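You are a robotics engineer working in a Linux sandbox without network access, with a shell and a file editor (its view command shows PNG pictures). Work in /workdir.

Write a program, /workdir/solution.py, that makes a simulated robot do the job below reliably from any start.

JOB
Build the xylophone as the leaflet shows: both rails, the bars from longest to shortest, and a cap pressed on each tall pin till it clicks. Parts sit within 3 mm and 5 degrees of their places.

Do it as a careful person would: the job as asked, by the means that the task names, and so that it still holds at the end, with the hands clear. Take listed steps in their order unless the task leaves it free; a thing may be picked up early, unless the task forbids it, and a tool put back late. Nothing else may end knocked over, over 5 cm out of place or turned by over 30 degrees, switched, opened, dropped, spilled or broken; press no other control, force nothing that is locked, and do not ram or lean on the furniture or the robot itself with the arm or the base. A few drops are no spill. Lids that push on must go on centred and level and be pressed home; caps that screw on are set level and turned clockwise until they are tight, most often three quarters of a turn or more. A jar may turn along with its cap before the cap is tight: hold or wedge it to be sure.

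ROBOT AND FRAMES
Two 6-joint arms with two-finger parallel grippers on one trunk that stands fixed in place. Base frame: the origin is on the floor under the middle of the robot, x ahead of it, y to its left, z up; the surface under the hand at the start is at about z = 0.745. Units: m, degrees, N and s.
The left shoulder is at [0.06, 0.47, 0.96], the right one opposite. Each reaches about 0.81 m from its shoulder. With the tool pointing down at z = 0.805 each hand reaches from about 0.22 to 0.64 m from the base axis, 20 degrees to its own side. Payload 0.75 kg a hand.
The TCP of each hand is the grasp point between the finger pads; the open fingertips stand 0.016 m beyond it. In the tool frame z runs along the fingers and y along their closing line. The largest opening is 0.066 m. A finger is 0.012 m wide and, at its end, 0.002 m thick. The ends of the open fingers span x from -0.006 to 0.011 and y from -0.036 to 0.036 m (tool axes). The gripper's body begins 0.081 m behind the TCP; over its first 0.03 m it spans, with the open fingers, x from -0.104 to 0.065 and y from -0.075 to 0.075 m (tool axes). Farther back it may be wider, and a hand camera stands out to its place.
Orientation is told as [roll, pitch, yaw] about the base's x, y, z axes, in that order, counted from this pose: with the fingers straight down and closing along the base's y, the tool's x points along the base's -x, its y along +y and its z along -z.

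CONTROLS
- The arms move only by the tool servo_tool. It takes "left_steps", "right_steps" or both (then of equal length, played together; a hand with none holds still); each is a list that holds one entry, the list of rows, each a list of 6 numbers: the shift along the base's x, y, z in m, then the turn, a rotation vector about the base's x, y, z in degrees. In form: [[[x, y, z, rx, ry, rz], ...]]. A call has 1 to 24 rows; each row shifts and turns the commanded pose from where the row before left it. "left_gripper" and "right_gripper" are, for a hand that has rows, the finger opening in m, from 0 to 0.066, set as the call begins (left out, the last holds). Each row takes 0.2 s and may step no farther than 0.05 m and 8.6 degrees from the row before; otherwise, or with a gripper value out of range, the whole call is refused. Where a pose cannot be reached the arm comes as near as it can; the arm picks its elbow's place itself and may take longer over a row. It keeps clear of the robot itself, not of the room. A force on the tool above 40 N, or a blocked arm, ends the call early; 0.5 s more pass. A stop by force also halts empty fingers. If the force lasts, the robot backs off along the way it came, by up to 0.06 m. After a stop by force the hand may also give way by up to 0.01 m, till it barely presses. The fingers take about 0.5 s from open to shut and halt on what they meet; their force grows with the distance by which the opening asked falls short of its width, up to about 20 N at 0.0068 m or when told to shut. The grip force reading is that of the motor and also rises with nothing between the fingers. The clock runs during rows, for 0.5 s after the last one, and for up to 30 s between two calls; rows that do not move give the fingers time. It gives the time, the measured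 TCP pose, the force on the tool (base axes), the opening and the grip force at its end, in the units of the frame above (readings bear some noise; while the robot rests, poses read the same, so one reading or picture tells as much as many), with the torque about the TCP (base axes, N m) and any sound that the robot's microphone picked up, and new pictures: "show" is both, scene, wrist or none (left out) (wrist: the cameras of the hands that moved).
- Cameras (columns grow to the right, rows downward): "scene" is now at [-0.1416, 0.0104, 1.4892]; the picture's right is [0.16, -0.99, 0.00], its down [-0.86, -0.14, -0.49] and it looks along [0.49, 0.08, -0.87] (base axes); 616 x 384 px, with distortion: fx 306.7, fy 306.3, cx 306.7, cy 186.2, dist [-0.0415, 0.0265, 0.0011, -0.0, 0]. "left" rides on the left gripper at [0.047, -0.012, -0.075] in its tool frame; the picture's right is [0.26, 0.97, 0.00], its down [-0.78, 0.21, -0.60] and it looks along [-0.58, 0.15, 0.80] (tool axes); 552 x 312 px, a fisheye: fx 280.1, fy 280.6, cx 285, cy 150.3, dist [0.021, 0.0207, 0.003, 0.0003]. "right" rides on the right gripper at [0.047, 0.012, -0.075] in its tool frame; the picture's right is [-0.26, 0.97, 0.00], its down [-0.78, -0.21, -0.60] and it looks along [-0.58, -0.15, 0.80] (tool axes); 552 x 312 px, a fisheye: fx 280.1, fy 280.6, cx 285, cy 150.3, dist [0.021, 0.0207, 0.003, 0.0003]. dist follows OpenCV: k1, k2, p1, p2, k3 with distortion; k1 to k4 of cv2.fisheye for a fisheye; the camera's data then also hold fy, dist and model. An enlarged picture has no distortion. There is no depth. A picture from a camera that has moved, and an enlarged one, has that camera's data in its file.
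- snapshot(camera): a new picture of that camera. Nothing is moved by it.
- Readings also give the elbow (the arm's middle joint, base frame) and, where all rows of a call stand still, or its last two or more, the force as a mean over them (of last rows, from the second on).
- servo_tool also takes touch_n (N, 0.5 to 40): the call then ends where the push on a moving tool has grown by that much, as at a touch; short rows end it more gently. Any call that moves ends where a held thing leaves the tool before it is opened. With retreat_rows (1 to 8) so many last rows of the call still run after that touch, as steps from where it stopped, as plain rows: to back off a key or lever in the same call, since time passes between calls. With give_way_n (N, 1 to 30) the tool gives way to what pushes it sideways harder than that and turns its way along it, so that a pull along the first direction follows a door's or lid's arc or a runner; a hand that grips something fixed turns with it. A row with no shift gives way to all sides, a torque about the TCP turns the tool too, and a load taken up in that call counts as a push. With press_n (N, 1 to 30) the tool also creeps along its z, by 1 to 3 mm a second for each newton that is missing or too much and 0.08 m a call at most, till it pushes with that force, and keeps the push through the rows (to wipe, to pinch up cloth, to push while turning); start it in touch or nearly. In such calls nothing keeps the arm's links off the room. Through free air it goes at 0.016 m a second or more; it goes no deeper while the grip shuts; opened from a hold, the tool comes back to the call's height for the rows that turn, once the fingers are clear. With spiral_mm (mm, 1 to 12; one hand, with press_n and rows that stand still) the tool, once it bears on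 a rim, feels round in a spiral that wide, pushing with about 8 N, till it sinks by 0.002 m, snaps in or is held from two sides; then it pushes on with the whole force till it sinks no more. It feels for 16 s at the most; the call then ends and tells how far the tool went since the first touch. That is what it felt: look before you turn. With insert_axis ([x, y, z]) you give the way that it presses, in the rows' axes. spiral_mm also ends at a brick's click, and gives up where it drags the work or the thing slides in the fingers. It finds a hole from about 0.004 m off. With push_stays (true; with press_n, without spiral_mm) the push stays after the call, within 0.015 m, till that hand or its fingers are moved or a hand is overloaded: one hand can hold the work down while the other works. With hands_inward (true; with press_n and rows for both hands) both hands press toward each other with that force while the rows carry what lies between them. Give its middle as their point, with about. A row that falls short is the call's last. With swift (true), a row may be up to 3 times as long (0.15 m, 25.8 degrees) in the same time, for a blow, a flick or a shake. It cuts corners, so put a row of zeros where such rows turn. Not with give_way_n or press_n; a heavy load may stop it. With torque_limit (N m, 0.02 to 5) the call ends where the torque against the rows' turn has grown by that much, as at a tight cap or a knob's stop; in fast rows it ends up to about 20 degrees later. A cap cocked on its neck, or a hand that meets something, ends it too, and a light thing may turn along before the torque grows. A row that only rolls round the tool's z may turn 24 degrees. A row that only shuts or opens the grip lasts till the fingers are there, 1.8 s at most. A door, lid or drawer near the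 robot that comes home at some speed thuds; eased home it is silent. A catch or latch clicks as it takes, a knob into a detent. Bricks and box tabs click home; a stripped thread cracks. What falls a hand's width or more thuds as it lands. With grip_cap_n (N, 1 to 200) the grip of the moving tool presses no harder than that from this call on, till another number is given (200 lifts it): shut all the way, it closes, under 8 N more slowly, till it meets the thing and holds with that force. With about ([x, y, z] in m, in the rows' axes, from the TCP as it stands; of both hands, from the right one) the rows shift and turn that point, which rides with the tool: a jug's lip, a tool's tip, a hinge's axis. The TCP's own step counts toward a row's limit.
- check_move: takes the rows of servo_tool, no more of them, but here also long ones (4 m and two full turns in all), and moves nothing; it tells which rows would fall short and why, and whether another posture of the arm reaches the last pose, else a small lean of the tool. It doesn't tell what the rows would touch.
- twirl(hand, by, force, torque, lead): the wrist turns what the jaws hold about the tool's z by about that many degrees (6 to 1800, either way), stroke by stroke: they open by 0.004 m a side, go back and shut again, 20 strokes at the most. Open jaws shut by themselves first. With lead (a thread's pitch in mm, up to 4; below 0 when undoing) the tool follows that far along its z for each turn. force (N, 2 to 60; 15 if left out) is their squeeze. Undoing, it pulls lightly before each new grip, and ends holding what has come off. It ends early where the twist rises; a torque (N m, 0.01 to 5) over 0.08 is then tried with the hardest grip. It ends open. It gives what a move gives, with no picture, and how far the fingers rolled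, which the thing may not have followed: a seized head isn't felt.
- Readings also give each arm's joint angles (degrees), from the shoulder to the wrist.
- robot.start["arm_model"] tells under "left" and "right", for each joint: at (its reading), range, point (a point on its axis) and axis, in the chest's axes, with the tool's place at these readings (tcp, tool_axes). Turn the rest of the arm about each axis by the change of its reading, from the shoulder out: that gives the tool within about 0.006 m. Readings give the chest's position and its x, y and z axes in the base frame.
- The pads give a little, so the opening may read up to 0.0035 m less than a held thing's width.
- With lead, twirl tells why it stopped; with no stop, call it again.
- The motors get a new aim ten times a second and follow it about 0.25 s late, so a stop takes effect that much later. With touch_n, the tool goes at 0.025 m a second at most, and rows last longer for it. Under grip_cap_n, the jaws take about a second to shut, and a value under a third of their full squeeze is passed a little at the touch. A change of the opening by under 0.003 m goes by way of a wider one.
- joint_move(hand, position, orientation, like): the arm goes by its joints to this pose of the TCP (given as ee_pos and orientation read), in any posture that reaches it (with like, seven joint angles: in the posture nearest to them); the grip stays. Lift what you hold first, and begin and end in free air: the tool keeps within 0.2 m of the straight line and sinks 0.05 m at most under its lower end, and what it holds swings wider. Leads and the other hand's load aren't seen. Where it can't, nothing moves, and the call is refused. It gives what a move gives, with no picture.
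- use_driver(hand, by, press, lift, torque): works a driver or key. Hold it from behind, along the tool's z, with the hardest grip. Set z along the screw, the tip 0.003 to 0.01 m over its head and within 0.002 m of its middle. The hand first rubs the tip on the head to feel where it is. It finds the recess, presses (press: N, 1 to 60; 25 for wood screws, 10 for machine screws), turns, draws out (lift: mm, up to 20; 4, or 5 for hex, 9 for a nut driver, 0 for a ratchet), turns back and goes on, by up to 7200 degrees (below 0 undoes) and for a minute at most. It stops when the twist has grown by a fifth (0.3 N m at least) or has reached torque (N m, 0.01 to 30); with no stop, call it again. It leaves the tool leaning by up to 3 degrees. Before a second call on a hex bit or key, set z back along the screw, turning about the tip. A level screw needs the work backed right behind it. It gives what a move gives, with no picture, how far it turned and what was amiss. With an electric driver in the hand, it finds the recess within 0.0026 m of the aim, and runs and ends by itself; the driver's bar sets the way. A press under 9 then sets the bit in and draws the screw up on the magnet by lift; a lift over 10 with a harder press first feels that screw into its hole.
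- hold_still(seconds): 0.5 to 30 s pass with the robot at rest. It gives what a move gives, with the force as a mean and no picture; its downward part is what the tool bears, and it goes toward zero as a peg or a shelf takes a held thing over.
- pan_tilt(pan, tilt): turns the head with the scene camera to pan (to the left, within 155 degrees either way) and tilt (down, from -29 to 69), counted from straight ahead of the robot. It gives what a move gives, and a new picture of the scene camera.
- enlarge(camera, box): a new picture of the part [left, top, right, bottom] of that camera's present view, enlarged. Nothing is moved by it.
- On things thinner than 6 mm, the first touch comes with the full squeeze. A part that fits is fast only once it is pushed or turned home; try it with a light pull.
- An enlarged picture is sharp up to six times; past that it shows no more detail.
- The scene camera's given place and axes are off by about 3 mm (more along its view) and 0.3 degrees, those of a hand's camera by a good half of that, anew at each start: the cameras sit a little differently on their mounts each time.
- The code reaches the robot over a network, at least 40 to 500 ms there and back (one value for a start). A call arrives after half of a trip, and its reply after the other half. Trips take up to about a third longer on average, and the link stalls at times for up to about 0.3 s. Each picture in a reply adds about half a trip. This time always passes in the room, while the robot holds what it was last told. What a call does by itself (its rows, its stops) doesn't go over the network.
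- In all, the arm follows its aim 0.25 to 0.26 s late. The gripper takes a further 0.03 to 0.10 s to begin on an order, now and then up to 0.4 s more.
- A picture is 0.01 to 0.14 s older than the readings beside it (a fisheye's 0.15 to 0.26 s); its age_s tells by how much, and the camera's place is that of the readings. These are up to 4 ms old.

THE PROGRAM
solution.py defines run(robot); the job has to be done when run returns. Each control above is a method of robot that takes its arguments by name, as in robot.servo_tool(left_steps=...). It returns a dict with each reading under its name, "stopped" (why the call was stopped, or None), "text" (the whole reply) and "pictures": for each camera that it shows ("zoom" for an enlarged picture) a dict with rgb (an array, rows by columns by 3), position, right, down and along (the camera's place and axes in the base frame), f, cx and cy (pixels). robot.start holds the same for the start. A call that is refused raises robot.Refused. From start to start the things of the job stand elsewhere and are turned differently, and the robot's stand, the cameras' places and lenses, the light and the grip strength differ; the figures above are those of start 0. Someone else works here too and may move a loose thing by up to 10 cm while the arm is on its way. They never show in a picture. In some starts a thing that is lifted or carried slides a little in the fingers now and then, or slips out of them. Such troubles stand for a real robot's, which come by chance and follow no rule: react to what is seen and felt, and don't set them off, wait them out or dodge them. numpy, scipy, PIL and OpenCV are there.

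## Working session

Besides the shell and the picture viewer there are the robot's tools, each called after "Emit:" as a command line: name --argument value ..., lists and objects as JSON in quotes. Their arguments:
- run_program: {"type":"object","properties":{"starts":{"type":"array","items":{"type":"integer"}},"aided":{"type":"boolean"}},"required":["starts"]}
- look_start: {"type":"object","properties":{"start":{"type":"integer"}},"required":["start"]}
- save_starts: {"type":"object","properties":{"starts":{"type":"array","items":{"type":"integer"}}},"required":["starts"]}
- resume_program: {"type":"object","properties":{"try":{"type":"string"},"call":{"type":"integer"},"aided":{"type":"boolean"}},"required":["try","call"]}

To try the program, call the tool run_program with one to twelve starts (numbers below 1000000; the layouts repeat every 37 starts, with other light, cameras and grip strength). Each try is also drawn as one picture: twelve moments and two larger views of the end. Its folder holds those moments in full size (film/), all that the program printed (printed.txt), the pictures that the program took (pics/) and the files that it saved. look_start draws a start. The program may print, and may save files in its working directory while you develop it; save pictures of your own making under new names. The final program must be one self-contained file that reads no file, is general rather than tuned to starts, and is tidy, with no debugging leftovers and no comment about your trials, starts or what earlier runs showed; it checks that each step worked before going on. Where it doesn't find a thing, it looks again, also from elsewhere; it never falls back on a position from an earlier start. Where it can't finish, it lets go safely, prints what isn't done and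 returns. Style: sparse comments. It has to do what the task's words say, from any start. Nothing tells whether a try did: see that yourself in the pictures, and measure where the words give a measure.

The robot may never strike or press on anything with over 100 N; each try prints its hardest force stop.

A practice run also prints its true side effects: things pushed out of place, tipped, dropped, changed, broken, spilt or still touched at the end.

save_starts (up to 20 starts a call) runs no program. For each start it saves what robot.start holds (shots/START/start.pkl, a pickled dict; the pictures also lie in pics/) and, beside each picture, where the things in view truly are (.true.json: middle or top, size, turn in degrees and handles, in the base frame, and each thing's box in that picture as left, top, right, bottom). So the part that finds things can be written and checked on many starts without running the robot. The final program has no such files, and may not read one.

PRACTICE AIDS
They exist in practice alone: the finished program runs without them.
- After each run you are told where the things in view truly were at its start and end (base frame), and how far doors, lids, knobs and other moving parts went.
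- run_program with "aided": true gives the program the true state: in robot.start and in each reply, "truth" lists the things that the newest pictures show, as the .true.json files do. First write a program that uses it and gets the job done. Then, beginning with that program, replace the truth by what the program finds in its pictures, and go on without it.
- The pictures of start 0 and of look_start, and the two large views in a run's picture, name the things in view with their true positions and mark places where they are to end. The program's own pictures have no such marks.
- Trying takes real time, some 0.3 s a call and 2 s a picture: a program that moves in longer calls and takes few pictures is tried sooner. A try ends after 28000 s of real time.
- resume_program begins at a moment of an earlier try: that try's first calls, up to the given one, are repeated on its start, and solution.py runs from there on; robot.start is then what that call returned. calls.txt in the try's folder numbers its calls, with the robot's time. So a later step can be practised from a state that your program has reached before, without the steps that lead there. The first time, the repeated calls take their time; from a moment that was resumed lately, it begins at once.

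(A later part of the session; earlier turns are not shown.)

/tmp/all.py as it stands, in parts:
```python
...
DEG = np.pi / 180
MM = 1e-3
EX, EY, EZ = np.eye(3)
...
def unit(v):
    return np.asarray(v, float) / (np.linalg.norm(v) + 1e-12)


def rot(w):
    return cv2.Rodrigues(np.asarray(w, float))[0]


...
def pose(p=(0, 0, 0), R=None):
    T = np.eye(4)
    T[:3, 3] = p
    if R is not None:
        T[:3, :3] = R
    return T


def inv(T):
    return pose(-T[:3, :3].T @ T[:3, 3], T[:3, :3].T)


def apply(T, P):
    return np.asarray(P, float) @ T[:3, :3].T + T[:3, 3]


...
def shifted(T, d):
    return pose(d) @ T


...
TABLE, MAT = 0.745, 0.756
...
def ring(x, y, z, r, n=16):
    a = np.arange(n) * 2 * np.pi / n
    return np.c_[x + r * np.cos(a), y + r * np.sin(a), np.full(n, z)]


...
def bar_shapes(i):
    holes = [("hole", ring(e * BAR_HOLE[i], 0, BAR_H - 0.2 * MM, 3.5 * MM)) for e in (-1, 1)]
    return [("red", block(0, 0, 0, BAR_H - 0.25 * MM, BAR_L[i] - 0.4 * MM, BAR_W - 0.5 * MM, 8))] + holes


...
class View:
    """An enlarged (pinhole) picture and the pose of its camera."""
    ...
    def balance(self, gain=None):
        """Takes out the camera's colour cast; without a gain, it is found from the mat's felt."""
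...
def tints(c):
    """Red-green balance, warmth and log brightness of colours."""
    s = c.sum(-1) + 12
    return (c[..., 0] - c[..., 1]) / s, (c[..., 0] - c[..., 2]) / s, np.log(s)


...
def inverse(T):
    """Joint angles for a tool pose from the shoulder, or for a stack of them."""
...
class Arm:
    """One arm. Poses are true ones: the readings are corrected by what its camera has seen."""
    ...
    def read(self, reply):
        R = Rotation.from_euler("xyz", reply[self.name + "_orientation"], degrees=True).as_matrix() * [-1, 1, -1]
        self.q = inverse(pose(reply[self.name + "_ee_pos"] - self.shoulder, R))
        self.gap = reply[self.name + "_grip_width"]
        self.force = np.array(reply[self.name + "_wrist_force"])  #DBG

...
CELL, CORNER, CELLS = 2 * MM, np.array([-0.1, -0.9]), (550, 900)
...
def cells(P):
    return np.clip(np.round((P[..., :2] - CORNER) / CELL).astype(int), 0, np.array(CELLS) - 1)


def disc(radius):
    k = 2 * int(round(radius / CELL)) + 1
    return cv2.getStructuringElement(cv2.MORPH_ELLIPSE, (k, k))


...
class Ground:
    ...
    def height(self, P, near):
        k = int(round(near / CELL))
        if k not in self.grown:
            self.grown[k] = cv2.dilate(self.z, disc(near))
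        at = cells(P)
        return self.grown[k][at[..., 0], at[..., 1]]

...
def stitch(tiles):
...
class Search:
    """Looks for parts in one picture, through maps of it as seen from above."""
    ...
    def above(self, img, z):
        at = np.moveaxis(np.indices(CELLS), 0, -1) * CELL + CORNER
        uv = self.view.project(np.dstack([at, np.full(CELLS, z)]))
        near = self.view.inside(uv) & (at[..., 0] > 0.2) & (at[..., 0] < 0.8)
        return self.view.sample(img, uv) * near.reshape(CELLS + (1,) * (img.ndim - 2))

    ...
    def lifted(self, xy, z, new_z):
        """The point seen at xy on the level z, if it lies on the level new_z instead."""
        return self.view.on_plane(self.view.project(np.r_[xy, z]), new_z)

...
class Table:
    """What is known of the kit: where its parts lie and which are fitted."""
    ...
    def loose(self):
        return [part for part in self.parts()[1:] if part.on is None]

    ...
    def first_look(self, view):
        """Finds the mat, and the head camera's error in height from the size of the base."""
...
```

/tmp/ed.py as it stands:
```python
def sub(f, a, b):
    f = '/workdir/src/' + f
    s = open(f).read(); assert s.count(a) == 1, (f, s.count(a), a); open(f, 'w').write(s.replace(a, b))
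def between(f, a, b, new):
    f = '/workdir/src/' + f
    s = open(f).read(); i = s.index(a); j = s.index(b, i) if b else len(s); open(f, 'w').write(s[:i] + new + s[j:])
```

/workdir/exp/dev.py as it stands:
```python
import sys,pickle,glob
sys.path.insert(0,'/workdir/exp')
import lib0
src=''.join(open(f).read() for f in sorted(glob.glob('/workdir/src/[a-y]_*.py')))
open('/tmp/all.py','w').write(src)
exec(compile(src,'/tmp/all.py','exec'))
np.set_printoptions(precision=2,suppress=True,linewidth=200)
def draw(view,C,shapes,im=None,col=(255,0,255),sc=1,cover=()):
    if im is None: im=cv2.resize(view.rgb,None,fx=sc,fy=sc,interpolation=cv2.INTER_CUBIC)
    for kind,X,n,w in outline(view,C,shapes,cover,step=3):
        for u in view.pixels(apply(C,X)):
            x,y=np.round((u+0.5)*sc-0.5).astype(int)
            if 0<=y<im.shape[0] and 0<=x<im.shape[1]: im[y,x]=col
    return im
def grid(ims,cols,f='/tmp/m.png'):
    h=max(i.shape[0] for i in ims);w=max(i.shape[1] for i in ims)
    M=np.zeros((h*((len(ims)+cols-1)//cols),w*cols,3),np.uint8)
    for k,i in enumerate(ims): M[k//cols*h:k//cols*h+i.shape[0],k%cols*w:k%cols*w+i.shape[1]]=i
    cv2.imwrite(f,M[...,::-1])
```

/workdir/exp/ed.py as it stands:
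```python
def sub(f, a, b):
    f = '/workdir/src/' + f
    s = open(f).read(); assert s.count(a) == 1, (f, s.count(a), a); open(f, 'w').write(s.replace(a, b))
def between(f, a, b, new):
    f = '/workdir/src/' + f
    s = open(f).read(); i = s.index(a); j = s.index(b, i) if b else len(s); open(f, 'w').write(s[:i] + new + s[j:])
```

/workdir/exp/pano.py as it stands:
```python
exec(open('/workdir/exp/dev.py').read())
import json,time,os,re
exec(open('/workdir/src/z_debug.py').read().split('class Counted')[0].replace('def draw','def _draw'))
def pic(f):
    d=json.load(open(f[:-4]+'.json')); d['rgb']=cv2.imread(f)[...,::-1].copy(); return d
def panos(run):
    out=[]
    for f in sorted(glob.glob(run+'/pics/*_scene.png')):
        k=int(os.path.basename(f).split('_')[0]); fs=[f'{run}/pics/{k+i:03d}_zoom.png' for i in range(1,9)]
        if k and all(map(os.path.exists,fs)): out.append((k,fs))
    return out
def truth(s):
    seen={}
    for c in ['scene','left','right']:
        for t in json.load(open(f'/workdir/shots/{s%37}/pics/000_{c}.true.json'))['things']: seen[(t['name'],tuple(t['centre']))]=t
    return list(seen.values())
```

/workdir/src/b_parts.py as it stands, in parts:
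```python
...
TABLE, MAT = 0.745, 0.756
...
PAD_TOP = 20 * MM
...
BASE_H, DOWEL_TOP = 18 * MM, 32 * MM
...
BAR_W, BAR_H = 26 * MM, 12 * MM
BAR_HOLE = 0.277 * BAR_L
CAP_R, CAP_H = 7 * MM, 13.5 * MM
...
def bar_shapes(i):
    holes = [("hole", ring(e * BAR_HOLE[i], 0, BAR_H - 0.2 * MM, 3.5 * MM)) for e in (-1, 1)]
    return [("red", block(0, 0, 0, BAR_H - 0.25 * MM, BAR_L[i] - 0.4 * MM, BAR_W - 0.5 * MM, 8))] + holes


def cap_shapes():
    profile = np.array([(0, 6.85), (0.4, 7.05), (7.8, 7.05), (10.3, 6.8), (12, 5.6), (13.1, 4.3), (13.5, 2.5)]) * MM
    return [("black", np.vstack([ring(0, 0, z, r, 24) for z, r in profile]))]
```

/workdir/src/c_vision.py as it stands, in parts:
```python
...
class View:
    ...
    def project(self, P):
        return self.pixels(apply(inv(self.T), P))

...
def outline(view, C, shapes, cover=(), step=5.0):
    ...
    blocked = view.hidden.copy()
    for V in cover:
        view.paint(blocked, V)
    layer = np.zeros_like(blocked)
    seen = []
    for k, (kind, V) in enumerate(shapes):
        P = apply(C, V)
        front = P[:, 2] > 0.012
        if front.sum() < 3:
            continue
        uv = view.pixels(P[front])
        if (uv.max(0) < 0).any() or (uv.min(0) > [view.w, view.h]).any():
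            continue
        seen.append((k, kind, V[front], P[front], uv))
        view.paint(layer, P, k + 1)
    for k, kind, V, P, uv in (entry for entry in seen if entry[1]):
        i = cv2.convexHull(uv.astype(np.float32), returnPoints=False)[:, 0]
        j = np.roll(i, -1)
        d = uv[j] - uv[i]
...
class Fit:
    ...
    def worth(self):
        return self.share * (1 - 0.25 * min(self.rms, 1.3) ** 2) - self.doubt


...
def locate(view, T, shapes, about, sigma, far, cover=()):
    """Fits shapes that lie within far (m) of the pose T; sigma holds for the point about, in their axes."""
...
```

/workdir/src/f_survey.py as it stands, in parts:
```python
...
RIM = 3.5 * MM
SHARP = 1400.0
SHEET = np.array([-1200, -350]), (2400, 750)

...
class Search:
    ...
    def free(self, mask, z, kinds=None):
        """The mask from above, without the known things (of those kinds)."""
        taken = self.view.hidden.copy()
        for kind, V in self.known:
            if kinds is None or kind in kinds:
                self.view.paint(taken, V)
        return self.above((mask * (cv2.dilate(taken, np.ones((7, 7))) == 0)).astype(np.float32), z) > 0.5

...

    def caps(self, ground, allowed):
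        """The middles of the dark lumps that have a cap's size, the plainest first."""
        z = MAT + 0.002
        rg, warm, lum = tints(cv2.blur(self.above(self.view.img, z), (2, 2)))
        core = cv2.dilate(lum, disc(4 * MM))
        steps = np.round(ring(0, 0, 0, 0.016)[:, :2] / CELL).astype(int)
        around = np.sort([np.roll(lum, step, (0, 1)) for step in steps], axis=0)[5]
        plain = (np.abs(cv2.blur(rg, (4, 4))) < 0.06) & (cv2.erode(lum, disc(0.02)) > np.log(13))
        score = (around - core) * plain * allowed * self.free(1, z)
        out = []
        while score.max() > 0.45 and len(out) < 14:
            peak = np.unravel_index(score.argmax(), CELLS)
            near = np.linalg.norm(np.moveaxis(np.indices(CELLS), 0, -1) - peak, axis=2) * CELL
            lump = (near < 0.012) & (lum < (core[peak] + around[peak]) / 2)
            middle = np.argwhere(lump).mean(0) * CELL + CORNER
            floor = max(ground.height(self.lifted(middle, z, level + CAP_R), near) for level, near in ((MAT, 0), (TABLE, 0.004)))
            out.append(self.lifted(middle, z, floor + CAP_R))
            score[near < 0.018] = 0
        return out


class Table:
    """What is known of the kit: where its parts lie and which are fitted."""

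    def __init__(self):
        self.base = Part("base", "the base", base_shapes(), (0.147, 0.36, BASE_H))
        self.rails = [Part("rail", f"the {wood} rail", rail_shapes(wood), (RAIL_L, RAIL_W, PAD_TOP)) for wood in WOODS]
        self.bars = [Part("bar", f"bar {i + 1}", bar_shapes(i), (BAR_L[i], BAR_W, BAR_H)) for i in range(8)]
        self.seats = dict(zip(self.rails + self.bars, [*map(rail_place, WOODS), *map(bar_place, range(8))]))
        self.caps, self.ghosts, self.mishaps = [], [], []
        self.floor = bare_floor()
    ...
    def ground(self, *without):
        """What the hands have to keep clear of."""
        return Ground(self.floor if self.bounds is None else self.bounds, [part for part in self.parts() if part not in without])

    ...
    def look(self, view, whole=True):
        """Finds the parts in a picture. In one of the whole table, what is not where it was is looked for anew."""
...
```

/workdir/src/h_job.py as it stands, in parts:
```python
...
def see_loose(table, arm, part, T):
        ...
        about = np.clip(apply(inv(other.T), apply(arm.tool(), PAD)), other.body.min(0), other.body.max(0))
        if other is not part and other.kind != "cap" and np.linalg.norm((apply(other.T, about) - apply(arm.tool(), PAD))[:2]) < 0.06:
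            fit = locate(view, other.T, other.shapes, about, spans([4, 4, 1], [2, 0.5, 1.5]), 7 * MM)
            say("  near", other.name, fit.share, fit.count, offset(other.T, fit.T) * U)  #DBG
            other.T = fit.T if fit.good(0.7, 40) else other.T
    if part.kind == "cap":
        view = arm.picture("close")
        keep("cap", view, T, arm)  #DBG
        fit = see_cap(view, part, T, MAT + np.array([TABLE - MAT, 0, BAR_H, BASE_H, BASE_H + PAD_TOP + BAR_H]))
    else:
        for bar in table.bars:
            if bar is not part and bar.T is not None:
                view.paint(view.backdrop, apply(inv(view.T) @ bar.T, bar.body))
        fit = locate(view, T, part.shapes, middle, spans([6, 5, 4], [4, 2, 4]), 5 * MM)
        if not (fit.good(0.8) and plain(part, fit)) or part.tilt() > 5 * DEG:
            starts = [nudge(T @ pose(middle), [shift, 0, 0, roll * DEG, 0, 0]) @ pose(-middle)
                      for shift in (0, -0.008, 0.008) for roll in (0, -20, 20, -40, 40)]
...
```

```bash
cd /workdir; cat > exp/rep.py <<'E'
exec(open('/workdir/exp/pano.py').read())
import gzip
def load(path):
    class Loader(pickle.Unpickler):
        def persistent_load(s,k): return None if k=='robot' else globals()[k]
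    job=Loader(gzip.open(path)).load(); tb=job.table
    if not hasattr(tb,'mishaps'): tb.mishaps=[]
    for i,b in enumerate(tb.bars): b.shapes=bar_shapes(i)
    return job
def calls(run):
    L=[l.split() for l in open(run+'/calls.txt') if l[0].isdigit()]
    z=sorted(glob.glob(run+'/pics/*_zoom.png'),key=lambda f:int(os.path.basename(f).split('_')[0]))
    e=[int(l[0]) for l in L if l[3]=='enlarge']; assert len(e)==len(z),(len(e),len(z))
    return dict(zip(e,z)),[int(l[0]) for l in L if l[3]=='pan_tilt']
def states(run): return {int(s[-7:-3]):s for s in sorted(glob.glob(run+'/state*.gz'))}
def survey(run,call):
    P,_=calls(run); S=states(run); before=[c for c in S if c<call]
    v=stitch([pic(P[call+i]) for i in range(1,9)])
    if before: tb=load(S[max(before)]).table; v.balance(tb.gain)
    else: tb=Table(); v.balance(); tb.first_look(v)
    v.T=shifted(v.told,tb.head_error); return tb,v
def sighting(run,call):
    P,_=calls(run); job=load(states(run)[call]); log=open(run+'/log.txt').read()
    m=re.search(r'MOVE (.*?) (left|right) from ([-\d.]+),([-\d.]+),([-\d.]+).* gap(\d+) call%d '%call,log)
    arm=job.arms[m[2]=='right']; at=np.array([float(m[k]) for k in (3,4,5)])
    part=min([p for p in job.table.loose() if p.name==m[1]],key=lambda p:np.linalg.norm(p.T[:3,3]-at))
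    a0=Arm(type('R',(),dict(start=pickle.load(open('/workdir/shots/%d/start.pkl'%(int(run.split('start')[1])%37),'rb'))))(),arm.name)
    seq=[P[c] for c in sorted(P) if c>call][:2]
    arm.q=inverse(shifted(View(pic(seq[0])).told@inv(a0.eye),-arm.shoulder)); arm.gap=int(m[6])*MM; arm.swung=False
    arm.robot=type('R',(),dict(enlarge=lambda s,**k:{'pictures':{'zoom':pic(seq.pop(0))}}))()
    return job,arm,part
show=draw
E
cat > /tmp/t.py <<'E'
exec(open('/workdir/exp/rep.py').read())
run='runs/031_start17'; print(calls(run)[1])
for c,pts in ((calls(run)[1][1],[(0.454,0.068,0.763)]),(calls(run)[1][-12],[(0.454,0.068,0.763),(0.51,0.087,0.813)])):
    tb,v=survey(run,c); s=Search(v); z=MAT+0.002
    rg, warm, lum = tints(cv2.blur(s.above(v.img, z), (2, 2)))
    core = cv2.dilate(lum, disc(4 * MM))
    steps = np.round(ring(0, 0, 0, 0.016)[:, :2] / CELL).astype(int)
    around = np.sort([np.roll(lum, step, (0, 1)) for step in steps], axis=0)[5]
    for p in pts:
        x,y=cells(s.lifted(p[:2],p[2],z)); w=np.s_[x-4:x+5,y-4:y+5]
        print((around-core)[w].max(), np.abs(cv2.blur(rg,(4,4)))[w].min(), tb.allowed[x,y],tb.bounds[x,y], lum[w].min())
E
python3 /tmp/t.py
```

```text
[4, 47, 108, 158, 242, 263, 285, 307, 327, 437, 452, 465, 480, 493, 506, 577, 626, 695, 746, 807, 825, 840, 864, 878, 1004, 1023, 1057, 1086, 1112, 1147]
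0.32325983 0.00019558662 True 0.756 4.353108
0.5657029 0.0011105157 True 0.756 4.1505284
0.39614582 0.007888888 True 0.756 4.4210835
```

```bash
cd /workdir; cat > /tmp/e.py <<'E'
exec(open('/workdir/exp/ed.py').read())
sub('b_parts.py','''    holes = [("hole", ring(e * BAR_HOLE[i], 0, BAR_H - 0.2 * MM, 3.5 * MM)) for e in (-1, 1)]
''','''    holes = [("hole", ring(e * BAR_HOLE[i], 0, z, 3.5 * MM)[::way]) for e in (-1, 1) for z, way in ((BAR_H - 0.2 * MM, 1), (0, -1))]
''')
sub('c_vision.py','''        if front.sum() < 3:
            continue
''','''        if front.sum() < 3 or (kind == "hole" and unit(np.cross(P[4] - P[0], P[8] - P[4])) @ unit(P[0]) > -0.3):
            continue
''')
between('f_survey.py','    def caps(self, ground, allowed):','class Table:','''    def caps(self, ground, allowed):
        """The middles of the dark lumps that have a cap's size and outline, the plainest first."""
        z, half = MAT + 0.002, EZ * CAP_H / 2
        rg, _, lum = tints(self.above(self.view.img, z))
        core = cv2.blur(lum, (5, 5))
        steps = np.round(ring(0, 0, 0, 0.015)[:, :2] / CELL).astype(int)
        around = np.sort([np.roll(cv2.blur(lum, (2, 2)), step, (0, 1)) for step in steps], axis=0)[5]
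        plain = (np.abs(cv2.blur(rg, (4, 4))) < 0.06) & (cv2.erode(lum, disc(0.02)) > np.log(13))
        score = (around - core) * plain * allowed * self.free(1, z, ("black", "walnut"))
        out = []
        for _ in range(40):
            peak = np.unravel_index(score.argmax(), CELLS)
            if score[peak] < 0.3:
                break
            near = np.linalg.norm(np.moveaxis(np.indices(CELLS), 0, -1) - peak, axis=2) * CELL
            seen = np.argwhere((near < 0.012) & (lum < (core[peak] + around[peak]) / 2)).mean(0) * CELL + CORNER
            under = [ground.height(self.lifted(seen, z, level + CAP_R), 0.004) - level for level in LEVELS]
            level = next(level for level, h in zip(LEVELS, under) if -2 * MM < h < (0.009 if level > MAT else 1))
            turns = [np.eye(3)] + [rot(EZ * yaw * DEG) @ rot(EY * np.pi / 2) for yaw in range(0, 360, 45)]
            fit = max((locate(self.view, pose(self.lifted(seen, z, level + CAP_R) - R @ half, R), cap_shapes(), half,
                              np.r_[[2 * MM] * 3, [0.1 * DEG] * 3], 2 * MM) for R in turns), key=Fit.worth)
            CAND.append((seen, score[peak], fit.worth(), level))  #DBG
            if fit.worth() > 0.55:
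                middle = apply(fit.T, half)
                out.append(self.lifted(middle[:2], middle[2], level + CAP_R))
            score[near < 0.014] = 0
        return out


''')
sub('f_survey.py','''SHARP = 1400.0
''','''LEVELS = (MAT + BASE_H + PAD_TOP + BAR_H, MAT + BASE_H, MAT + BAR_H, MAT, TABLE)
CAND = []  #DBG
SHARP = 1400.0
''')
sub('h_job.py','''MAT + np.array([TABLE - MAT, 0, BAR_H, BASE_H, BASE_H + PAD_TOP + BAR_H]))''','''LEVELS)''')
E
python3 /tmp/e.py; cat > exp/capt.py <<'E'
exec(open('/workdir/exp/rep.py').read())
runs=sorted(glob.glob('runs/02[3-8]_*')+glob.glob('runs/031_*'))
k,n=int(sys.argv[1]),int(sys.argv[2]); out=[]; seen=set()
jobs=[]
for r in runs:
    try: cs=calls(r)[1]
    except Exception as e: continue
    s=int(r.split('start')[1])
    for j,c in enumerate(cs):
        if (j==0 and s not in seen) or (j and r>'runs/031' and j%3==1 and j<22): jobs.append((r,c))
    if cs: seen.add(s)
for r,c in jobs[k::n]:
    try: tb,v=survey(r,c); CAND.clear(); tb.look(v)
    except Trouble as e: print(r,c,e); continue
    for xy,sc,w,level in CAND:
        u=v.project(np.r_[xy,MAT+0.002]).astype(int); out.append((r,c,xy,sc,w,level,np.pad(v.rgb,((24,24),(24,24),(0,0)))[u[1]:u[1]+48,u[0]:u[0]+48].copy()))
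    print(r,c,len(tb.caps),len(CAND),[p.name for p in tb.rails+tb.bars if p.T is None],flush=True)
pickle.dump(out,open('/tmp/capt%d.pkl'%k,'wb'))
E
export OMP_NUM_THREADS=1; (python3 exp/capt.py 0 2 > /tmp/o0 2>&1 & python3 exp/capt.py 1 2 > /tmp/o1 2>&1; wait); cat /tmp/o0 /tmp/o1 | sed 's/runs.//' | tr '\n' ';'
```

```text
Still running in the background as job /tmp/bash_jobs.1000/aea7ada24eed (pid 7607).
```

```bash
ls /tmp/bash_jobs.1000/aea7ada24eed; cat /tmp/o0 /tmp/o1 | sed 's/runs.//' | tr '\n' ';'; ps aux | grep capt | head; ls -la /tmp/capt*.pkl
```

```text
pid
rc
stderr
stdout
waiter
023_start0 5 9 40 [];023_start5 4 9 40 [];026_start11 5 12 40 [];026_start13 4 10 40 [];026_start18 4 7 40 [];026_start3 5 11 40 [];026_start6 5 8 40 [];028_start1 5 12 40 [];031_start10 4 10 40 [];031_start10 310 10 40 [];031_start11 84 12 40 [];031_start11 418 11 40 [];031_start13 39 10 40 [];031_start13 291 the base is not in sight;031_start17 47 9 40 [];031_start17 307 9 40 [];031_start17 493 10 40 ['bar 8'];031_start17 807 8 40 [];031_start2 215 8 40 ['bar 4'];031_start2 295 7 40 ['bar 4'];031_start7 5 10 40 [];031_start7 226 9 40 [];031_start8 121 9 40 [];031_start8 577 7 40 [];031_start8 698 the base is not in sight;023_start2 5 8 40 [];023_start9 5 12 40 [];026_start12 5 11 40 [];026_start14 5 10 40 [];026_start19 5 12 40 [];026_start4 5 9 40 [];026_start8 5 9 40 [];028_start17 4 10 40 [];031_start10 104 10 40 [];031_start10 356 10 40 [];031_start11 304 11 40 [];031_start11 690 10 40 [];031_start13 264 the base is not in sight;031_start13 318 the base is not in sight;031_start17 242 9 40 [];031_start17 452 10 40 ['bar 8'];031_start17 626 10 40 [];031_start2 44 8 40 [];031_start2 254 8 40 ['bar 4'];031_start4 105 9 40 [];031_start7 51 11 40 [];031_start7 267 9 40 [];031_start8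 320 9 40 [];031_start8 671 the base is not in sight;agent     7644  0.0  0.0   4320  2640 ?        S    01:41   0:00 grep capt
-rw-r--r-- 1 agent agent 6485547 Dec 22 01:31 /tmp/capt0.pkl
-rw-r--r-- 1 agent agent 5921635 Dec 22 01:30 /tmp/capt1.pkl
```

```bash
cd /workdir; wc src/*; cat mk.sh; cat src/a_geom.py src/b_parts.py src/c_vision.py
```

```text
    89    263   1832 src/a_geom.py
    96    641   3571 src/b_parts.py
   246   1585  11669 src/c_vision.py
   217   1517  10855 src/d_arm.py
   139    807   5790 src/e_world.py
   400   2865  22172 src/f_survey.py
   245   1875  13201 src/g_plan.py
   610   3574  30501 src/h_job.py
    82    622   4956 src/z_debug.py
  2124  13749 104547 total
#!/bin/bash
# mk.sh [python lines appended]  -> debug build ; mk.sh final -> clean build
cd /workdir
if [ "$1" = final ]; then cat src/[a-y]_*.py | grep -v '#DBG$' > solution.py; else cat src/[a-z]_*.py > solution.py; for l in "$@"; do echo "$l" >> solution.py; done; fi
python3 -m py_compile solution.py && wc -l solution.py
"""Builds the xylophone kit: two rails, eight bars and eight caps."""
from itertools import product

import numpy as np
import cv2
from scipy.optimize import linear_sum_assignment, linprog
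from scipy.spatial.transform import Rotation

DEG = np.pi / 180
MM = 1e-3
EX, EY, EZ = np.eye(3)


class Trouble(Exception):
    """A step did not work."""


# ---------------------------------------------------------------- poses

def unit(v):
    return np.asarray(v, float) / (np.linalg.norm(v) + 1e-12)


def rot(w):
    return cv2.Rodrigues(np.asarray(w, float))[0]


def rotvec(R):
    return Rotation.from_matrix(R).as_rotvec()


def swing(a, b):
    """The least turn that takes the direction a to b."""
    axis = np.cross(a, b)
    if np.linalg.norm(axis) < 1e-6:
        axis = np.cross(a, EX if abs(a[0]) < 0.9 else EY)
    return rot(unit(axis) * np.arctan2(np.linalg.norm(np.cross(a, b)), a @ b))


def pose(p=(0, 0, 0), R=None):
    T = np.eye(4)
    T[:3, 3] = p
    if R is not None:
        T[:3, :3] = R
    return T


def inv(T):
    return pose(-T[:3, :3].T @ T[:3, 3], T[:3, :3].T)


def apply(T, P):
    return np.asarray(P, float) @ T[:3, :3].T + T[:3, 3]


def spread(poses, P):
    """The points P under each of a stack of poses."""
    return P @ np.swapaxes(poses[:, :3, :3], 1, 2) + poses[:, None, :3, 3]


def nudge(T, d):
    """T shifted by d[:3] and turned by d[3:], both in its own axes."""
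    return T @ pose(d[:3], rot(d[3:]))


def offset(A, B):
    D = inv(A) @ B
    return np.r_[D[:3, 3], rotvec(D[:3, :3])]


def shifted(T, d):
    return pose(d) @ T


def turned(T, w, about):
    R = rot(w)
    return pose(about - R @ about, R) @ T


def flat(p, yaw):
    return pose(p, rot(EZ * yaw))


def heading(v):
    return np.arctan2(v[1], v[0])


def wrap(a):
    return (a + np.pi) % (2 * np.pi) - np.pi


# ---------------------------------------------------------------- the kit

TABLE, MAT = 0.745, 0.756
PITCH = 42.05 * MM
PIN_U = (np.arange(8) - 3.5) * PITCH
HOLE_U = 3 * PITCH
RAIL_L, RAIL_W, RAIL_H = 331.6 * MM, 18 * MM, 18 * MM
PAD_TOP = 20 * MM
WOODS = ("maple", "walnut")
PIN_TOP = {"maple": 31 * MM, "walnut": 40 * MM}
BASE_H, DOWEL_TOP = 18 * MM, 32 * MM
BAR_L = (176 - 7.4 * np.arange(8)) * MM
BAR_W, BAR_H = 26 * MM, 12 * MM
BAR_HOLE = 0.277 * BAR_L
CAP_R, CAP_H = 7 * MM, 13.5 * MM
SLANT = np.arctan2(BAR_HOLE[0] - BAR_HOLE[7], 7 * 42 * MM)


def ring(x, y, z, r, n=16):
    a = np.arange(n) * 2 * np.pi / n
    return np.c_[x + r * np.cos(a), y + r * np.sin(a), np.full(n, z)]


def block(x, y, z0, z1, lx, ly, cuts=2):
    return np.array([[x + a * lx, y + b * ly, z] for a in np.linspace(-0.5, 0.5, cuts)
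                     for b in (-0.5, 0.5) for z in (z0, z1)])


def peg(x, y, z0, z1, r, dome):
    return np.vstack([ring(x, y, z0, r), ring(x, y, z1 - dome, r),
                      ring(x, y, z1 - 0.3 * dome, r - 0.3 * dome), ring(x, y, z1, max(r - dome, 0.1 * r))])


def moved(T, shapes):
    return [(kind, apply(T, V)) for kind, V in shapes]


def rail_place(name):
    """A rail's pose on the base (base axes: x to the far side, y to the wide end)."""
    side = 1 if name == "maple" else -1
    return flat([side * BAR_HOLE.mean(), 0, BASE_H], np.pi / 2 - side * SLANT)


def bar_place(i):
    return pose([0, (3.5 - i) * 42 * MM, BASE_H + PAD_TOP])


def cap_place(i):
    return pose(apply(rail_place("walnut"), [PIN_U[7 - i], 0, PAD_TOP + BAR_H]))


def pin_tip():
    return peg(0, 0, 0, PIN_TOP["walnut"] - PAD_TOP - BAR_H - 0.7 * MM, 2.2 * MM, 1.2 * MM)


def dowel(name, end):
    return apply(rail_place(name), [end * HOLE_U, 0, 0])


def base_outline():
    corners = [(sx * w, sy * 168.8 * MM) for sx in (-1, 1) for sy, w in ((1, 61.9 * MM), (-1, 44.1 * MM))]
    rim = cv2.convexHull(np.vstack([ring(x, y, 0, 10.7 * MM, 32)[:, :2] for x, y in corners]).astype(np.float32))[:, 0]
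    mids = [a + (b - a) * t for a, b in zip(rim, np.roll(rim, 1, 0)) if np.linalg.norm(a - b) > 0.05
            for t in np.linspace(0.1, 0.9, 9)]
    rim = np.vstack([rim, mids])
    return np.vstack([np.c_[rim, np.full(len(rim), z)] for z in (1.2 * MM, BASE_H - 0.2 * MM)])


def base_shapes(bare=WOODS):
    pegs = [("dowel", peg(*dowel(n, e), DOWEL_TOP, 4.1 * MM, 1.8 * MM)) for n in bare for e in (-1, 1)]
    return [("wood", base_outline())] + pegs


def felt_shapes(size):
    t = np.linspace(-0.5, 0.5, 31)[:, None]
    sides = [np.c_[t, 0 * t + e] for e in (-0.5, 0.5)] + [np.c_[0 * t + e, t] for e in (-0.5, 0.5)]
    return [("felt", np.pad(np.vstack(sides) * size, ((0, 0), (0, 1))))]


def rail_shapes(name):
    out = [(name, block(0, 0, 0, RAIL_H, RAIL_L, RAIL_W, 12))]
    out += [("hole", ring(e * HOLE_U, 0, RAIL_H, 4.5 * MM)) for e in (-1, 1)]
    out += [("green", block(u, 0, RAIL_H, PAD_TOP - 0.4 * MM, 21.8 * MM, 13.5 * MM)) for u in PIN_U]
    return out + [("brass", peg(u, 0, PAD_TOP, PIN_TOP[name] - 0.7 * MM, 2.2 * MM, 1.2 * MM)) for u in PIN_U]


def bar_shapes(i):
    holes = [("hole", ring(e * BAR_HOLE[i], 0, z, 3.5 * MM)[::way]) for e in (-1, 1) for z, way in ((BAR_H - 0.2 * MM, 1), (0, -1))]
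    return [("red", block(0, 0, 0, BAR_H - 0.25 * MM, BAR_L[i] - 0.4 * MM, BAR_W - 0.5 * MM, 8))] + holes


def cap_shapes():
    profile = np.array([(0, 6.85), (0.4, 7.05), (7.8, 7.05), (10.3, 6.8), (12, 5.6), (13.1, 4.3), (13.5, 2.5)]) * MM
    return [("black", np.vstack([ring(0, 0, z, r, 24) for z, r in profile]))]


# ---------------------------------------------------------------- vision

FELT = np.array([0.957, 1.052, 0.991])


class View:
    """An enlarged (pinhole) picture and the pose of its camera."""

    def __init__(self, pic):
        self.rgb = np.asarray(pic["rgb"])[..., :3]
        self.f, self.c = float(pic["f"]), np.array([pic["cx"], pic["cy"]], float)
        u, _, vt = np.linalg.svd(np.array([pic["right"], pic["down"], pic["along"]], float).T)
        self.told = pose(pic["position"], u @ vt)
        self.T = self.told
        self.h, self.w = self.rgb.shape[:2]
        self.img = cv2.GaussianBlur(self.rgb.astype(np.float32), (0, 0), 0.7)
        self.hidden = np.zeros((self.h, self.w), np.uint8)
        # Where other bars lie, against which a bar's edge does not show.
        self.backdrop = self.hidden.copy()

    def pixels(self, P):
        return P[..., :2] / np.maximum(P[..., 2:], 1e-4) * self.f + self.c

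    def project(self, P):
        return self.pixels(apply(inv(self.T), P))

    def ray(self, uv):
        uv = np.asarray(uv, float)
        return np.concatenate([(uv - self.c) / self.f, np.ones(uv.shape[:-1] + (1,))], -1) @ self.T[:3, :3].T

    def on_plane(self, uv, z):
        d = self.ray(uv)
        return self.T[:3, 3] + d * (z - self.T[2, 3]) / d[..., 2:]

    def inside(self, uv, margin=0):
        return np.all((uv >= margin) & (uv <= np.array([self.w, self.h]) - 1 - margin), -1)

    def sample(self, img, uv, how=cv2.INTER_LINEAR):
        uv = np.asarray(uv, np.float32)
        return cv2.remap(img, uv[..., 0], uv[..., 1], how, borderMode=cv2.BORDER_REPLICATE)

    def balance(self, gain=None):
        """Takes out the camera's colour cast; without a gain, it is found from the mat's felt."""
        if gain is None:
            x, y = np.meshgrid(np.linspace(0.33, 0.6, 50), np.linspace(-0.35, 0.35, 120))
            uv = self.project(np.dstack([x, y, np.full_like(x, MAT)]))
            colours = self.sample(self.img, uv)[self.inside(uv) & (self.sample(self.hidden, uv, cv2.INTER_NEAREST) == 0)]
            rg = tints(colours)[0]
            usual = np.median(colours[rg <= np.percentile(rg, 40)], 0) + 1e-3
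            gain = np.clip(FELT * usual.mean() / usual, 0.8, 1.25).astype(np.float32)
        self.img *= gain
        return gain

    def paint(self, mask, V, value=1):
        """Fills the outline of a convex body given in the camera's axes."""
        V = V[V[:, 2] > 0.004]
        if len(V) > 2:
            hull = cv2.convexHull(np.clip(self.pixels(V), -2e4, 2e4).astype(np.float32))
            cv2.fillConvexPoly(mask, np.round(hull * 8).astype(np.int32), value, shift=3)
        return mask


def tints(c):
    """Red-green balance, warmth and log brightness of colours."""
    s = c.sum(-1) + 12
    return (c[..., 0] - c[..., 1]) / s, (c[..., 0] - c[..., 2]) / s, np.log(s)


def ramp(x, lo, hi):
    return np.clip((x - lo) / (hi - lo), 0, 1)


def edge_score(kind, a, b):
    """How well colours a (inside) and b (outside) fit the outline of that kind of thing."""
    (rg, warm, lum), (rg2, warm2, lum2) = tints(a), tints(b)
    if kind == "red":
        return ramp(rg, 0.12, 0.2) * ramp(rg - rg2, 0.03, 0.3) * ramp(rg2, 0.3, 0.2)
    if kind == "green":
        return ramp(-rg, 0.07, 0.14) * ramp(rg2 - rg, 0.04, 0.3)
    if kind == "hole":
        return ramp(lum2 - lum, 0.1, 0.8) * ramp(rg2, -0.02, 0.02)
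    if kind == "black":
        return ramp(lum2 - lum, 0.1, 0.9) * ramp(np.abs(rg), 0.14, 0.08)
    if kind == "brass":
        return ramp(warm, 0.14, 0.25) * ramp(np.maximum(warm - warm2, rg2 - rg), 0.03, 0.35) * ramp(rg, 0.26, 0.2)
    if kind == "felt":
        return ramp(warm2 - warm, 0.02, 0.08) * ramp(lum2 - lum, 0.05, 0.3) * ramp(np.abs(rg + 0.025), 0.06, 0.04) * ramp(rg2, 0.14, 0.1)
    if kind == "dowel":
        return ramp(rg - rg2, 0.008, 0.06) * ramp(warm2, 0.02, 0.06)
    if kind == "walnut":
        return ramp(rg, 0.03, 0.07) * ramp(rg, 0.26, 0.2) * np.maximum(ramp(lum2 - lum, 0.1, 0.9), ramp(rg - rg2, 0.04, 0.16))
    return ramp(warm, 0.04, 0.08) * ramp(warm - warm2, 0.03, 0.16) * ramp(rg, 0.16, 0.12)


def outline(view, C, shapes, cover=(), step=5.0):
    """Points on the visible outlines of shapes posed at C in the camera: (kind, points, normals, width)."""
    out = []
    blocked = view.hidden.copy()
    for V in cover:
        view.paint(blocked, V)
    layer = np.zeros_like(blocked)
    seen = []
    for k, (kind, V) in enumerate(shapes):
        P = apply(C, V)
        front = P[:, 2] > 0.012
        if front.sum() < 3 or (kind == "hole" and unit(np.cross(P[4] - P[0], P[8] - P[4])) @ unit(P[0]) > -0.3):
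            continue
        uv = view.pixels(P[front])
        if (uv.max(0) < 0).any() or (uv.min(0) > [view.w, view.h]).any():
            continue
        seen.append((k, kind, V[front], P[front], uv))
        view.paint(layer, P, k + 1)
    for k, kind, V, P, uv in (entry for entry in seen if entry[1]):
        i = cv2.convexHull(uv.astype(np.float32), returnPoints=False)[:, 0]
        j = np.roll(i, -1)
        d = uv[j] - uv[i]
        length = np.linalg.norm(d, axis=1) + 1e-9
        run = np.r_[0, np.cumsum(length)]
        width = 4 * cv2.contourArea(uv[i].astype(np.float32)) / run[-1]
        s = np.arange(0.5, min(run[-1], 4e4), min(step, run[-1] / 12) * (2 if width > 60 and run[-1] > 500 else 1))
        e = np.clip(np.searchsorted(run, s) - 1, 0, len(i) - 1)
        t = (s - run[e]) / length[e]
        za, zb = P[i[e], 2], P[j[e], 2]
        t = (t * za / (t * za + (1 - t) * zb))[:, None]
        X = V[i[e]] * (1 - t) + V[j[e]] * t
        at = view.pixels(apply(C, X))
        n = d[e, ::-1] * [1, -1] / length[e, None]
        n *= np.sign(((at - uv[i].mean(0)) * n).sum(1))[:, None]
        ok = view.inside(at, 3)
        for side in (-1.5, 1.5):
            x, y = np.clip(np.round(at + side * n), 0, [view.w - 1, view.h - 1]).astype(int).T
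            ok &= (blocked[y, x] == 0) & ((layer[y, x] <= k + 1) | (side > 0)) & ((view.backdrop[y, x] == 0) | (kind != "red"))
        if ok.any():
            out.append((kind, X[ok], n[ok], width))
    return out


def find_edges(view, C, lines, reach):
    """Looks along each normal for the edge; gives points, normals, pixels, weights and kinds."""
    found = []
    for kind in {line[0] for line in lines}:
        X, n = (np.vstack([line[k] for line in lines if line[0] == kind]) for k in (1, 2))
        at = view.pixels(apply(C, X))
        r = int(np.ceil(reach))
        s = np.arange(-r - 3, r + 4)
        colours = view.sample(view.img, at[:, None] + s[:, None] * n[:, None])
        score = edge_score(kind, colours[:, 1:-5], colours[:, 5:-1])
        jump = np.linalg.norm(colours[:, 2:-4] - colours[:, 4:-2], axis=2)
        score = score * (0.6 + 0.4 * jump / (jump.max(1, keepdims=True) + 1e-6))
        best = (score * (1 - 0.4 * (s[3:-3] / (r + 1)) ** 2)).argmax(1)
        rows = np.arange(len(X))
        near = colours[rows[:, None], best[:, None] + np.arange(7)]
        span = near[:, 0] - near[:, -1]
        part = ((near - near[:, -1:]) * span[:, None]).sum(2) / ((span ** 2).sum(1, keepdims=True) + 1e-6)
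        fine = np.clip(np.clip(part, 0, 1).sum(1) - 3.5, -1.5, 1.5)
        uv = at + (s[3:-3][best] + fine)[:, None] * n
        x, y = np.clip(np.round(uv), 0, [view.w - 1, view.h - 1]).astype(int).T
        weight = ramp(score[rows, best], 0.08, 0.4) * (view.hidden[y, x] == 0) * view.inside(uv, 2)
        found.append((X, n, uv, weight, np.full(len(X), kind)))
    return [np.concatenate(column) for column in zip(*found)]


class Fit:
    def __init__(self, C, info, share, count, rms):
        self.C, self.info, self.share, self.count, self.rms = C, info, share, count, rms
        self.T, self.doubt, self.kinds = None, 0.0, {}

    def good(self, share=0.5, count=25):
        return self.share >= share and self.count >= count

    def worth(self):
        return self.share * (1 - 0.25 * min(self.rms, 1.3) ** 2) - self.doubt


def fit_pose(view, C, shapes, sigma, reach=(10, 5, 3, 2), cover=(), prior=None):
    """Pose in the camera that lays the shapes' outlines on the picture's edges, held to a prior by sigma."""
    prior = C if prior is None else prior
    hold = np.diag(1 / np.asarray(sigma, float) ** 2)
    result = Fit(C, np.zeros((6, 6)), 0.0, 0, 9.0)
    for r in reach:
        lines = outline(view, C, shapes, cover)
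        if not lines:
            return result
        X, n, uv, weight, kinds = find_edges(view, C, lines, r)
        for scale in (max(0.5 * r, 0.8), max(0.3 * r, 0.7), max(0.2 * r, 0.6), max(0.2 * r, 0.6)):
            P = apply(C, X)
            miss = ((view.pixels(P) - uv) * n).sum(1)
            g = np.c_[n, -(n * P[:, :2]).sum(1) / P[:, 2]] * (view.f / P[:, 2:]) @ C[:3, :3]
            J = np.c_[g, np.cross(X, g)]
            w = weight / (1 + (miss / scale) ** 2) ** 2 / 4.0
            info = J.T @ (J * w[:, None])
            C = nudge(C, -np.linalg.solve(info + hold, J.T @ (w * miss) + hold @ offset(prior, C)))
        hit = (np.abs(miss) < 1.3) & (weight > 0.2)
        result = Fit(C, info, hit.mean(), int(hit.sum()), float(np.sqrt(np.mean(miss[hit] ** 2))) if hit.any() else 9.0)
        result.kinds = {kind: hit[kinds == kind].mean() for kind in set(kinds)}
    return result


def locate(view, T, shapes, about, sigma, far, cover=()):
    """Fits shapes that lie within far (m) of the pose T; sigma holds for the point about, in their axes."""
    C = inv(view.T) @ T @ pose(about)
    first = np.clip(far * view.f / np.linalg.norm(C[:3, 3]), 4, 36)
    reach = np.geomspace(first, 2, int(2 * np.log(first)) + 1)
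    fit = fit_pose(view, C, moved(pose(-np.asarray(about)), shapes), sigma, reach, cover)
    fit.T = view.T @ fit.C @ pose(-np.asarray(about))
    return fit


def colour_masks(img):
    rg, warm, lum = tints(img)
    return {"red": ramp(rg, 0.17, 0.23), "green": ramp(-rg, 0.09, 0.15),
            "wood": ramp(warm, 0.05, 0.09) * ramp(rg, 0.17, 0.13)}


def aim(view, C, shapes, angle, spins=(0,), cover=()):
    """Coarse search: the turn of the camera, up to angle, that best lays the shapes on like colours."""
    k = 3
    size = (view.w // k, view.h // k)
    blocked = view.hidden.copy()
    for V in cover:
        view.paint(blocked, V)
    free = cv2.resize((blocked == 0).astype(np.float32), size, interpolation=cv2.INTER_AREA)
    masks = colour_masks(cv2.resize(view.img, size, interpolation=cv2.INTER_AREA))
    pad = int(np.tan(angle) * view.f / k) + 1
    best = (-np.inf, C)
    for spin in spins:
        D = pose(R=rot(EZ * spin)) @ C
        total = 0
        for kind, gain in (("red", 1.0), ("green", 2.0), ("wood", 0.25)):
            drawn = np.zeros((view.h, view.w), np.uint8)
            for other, V in shapes:
                view.paint(drawn, apply(D, V), int(other == kind or (kind == "wood" and other in ("maple", "walnut", "dowel"))))
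            if drawn.any():
                drawn = cv2.resize(drawn.astype(np.float32), size, interpolation=cv2.INTER_AREA)
                drawn = drawn - 0.8 * cv2.blur(drawn, (15, 15))
                seen = np.pad(((masks[kind] - 0.3) * free).astype(np.float32), pad)
                total = total + gain * cv2.matchTemplate(seen, drawn, cv2.TM_CCORR)
        if np.ndim(total):
            y, x = np.unravel_index(total.argmax(), total.shape)
            if total[y, x] > best[0]:
                middle = np.array([view.w, view.h]) / 2
                a, b = (unit(np.r_[(m - view.c) / view.f, 1]) for m in (middle, middle + k * (np.array([x, y]) - pad)))
                best = (total[y, x], pose(R=rot(np.cross(a, b))) @ D)
    return best[1]
```

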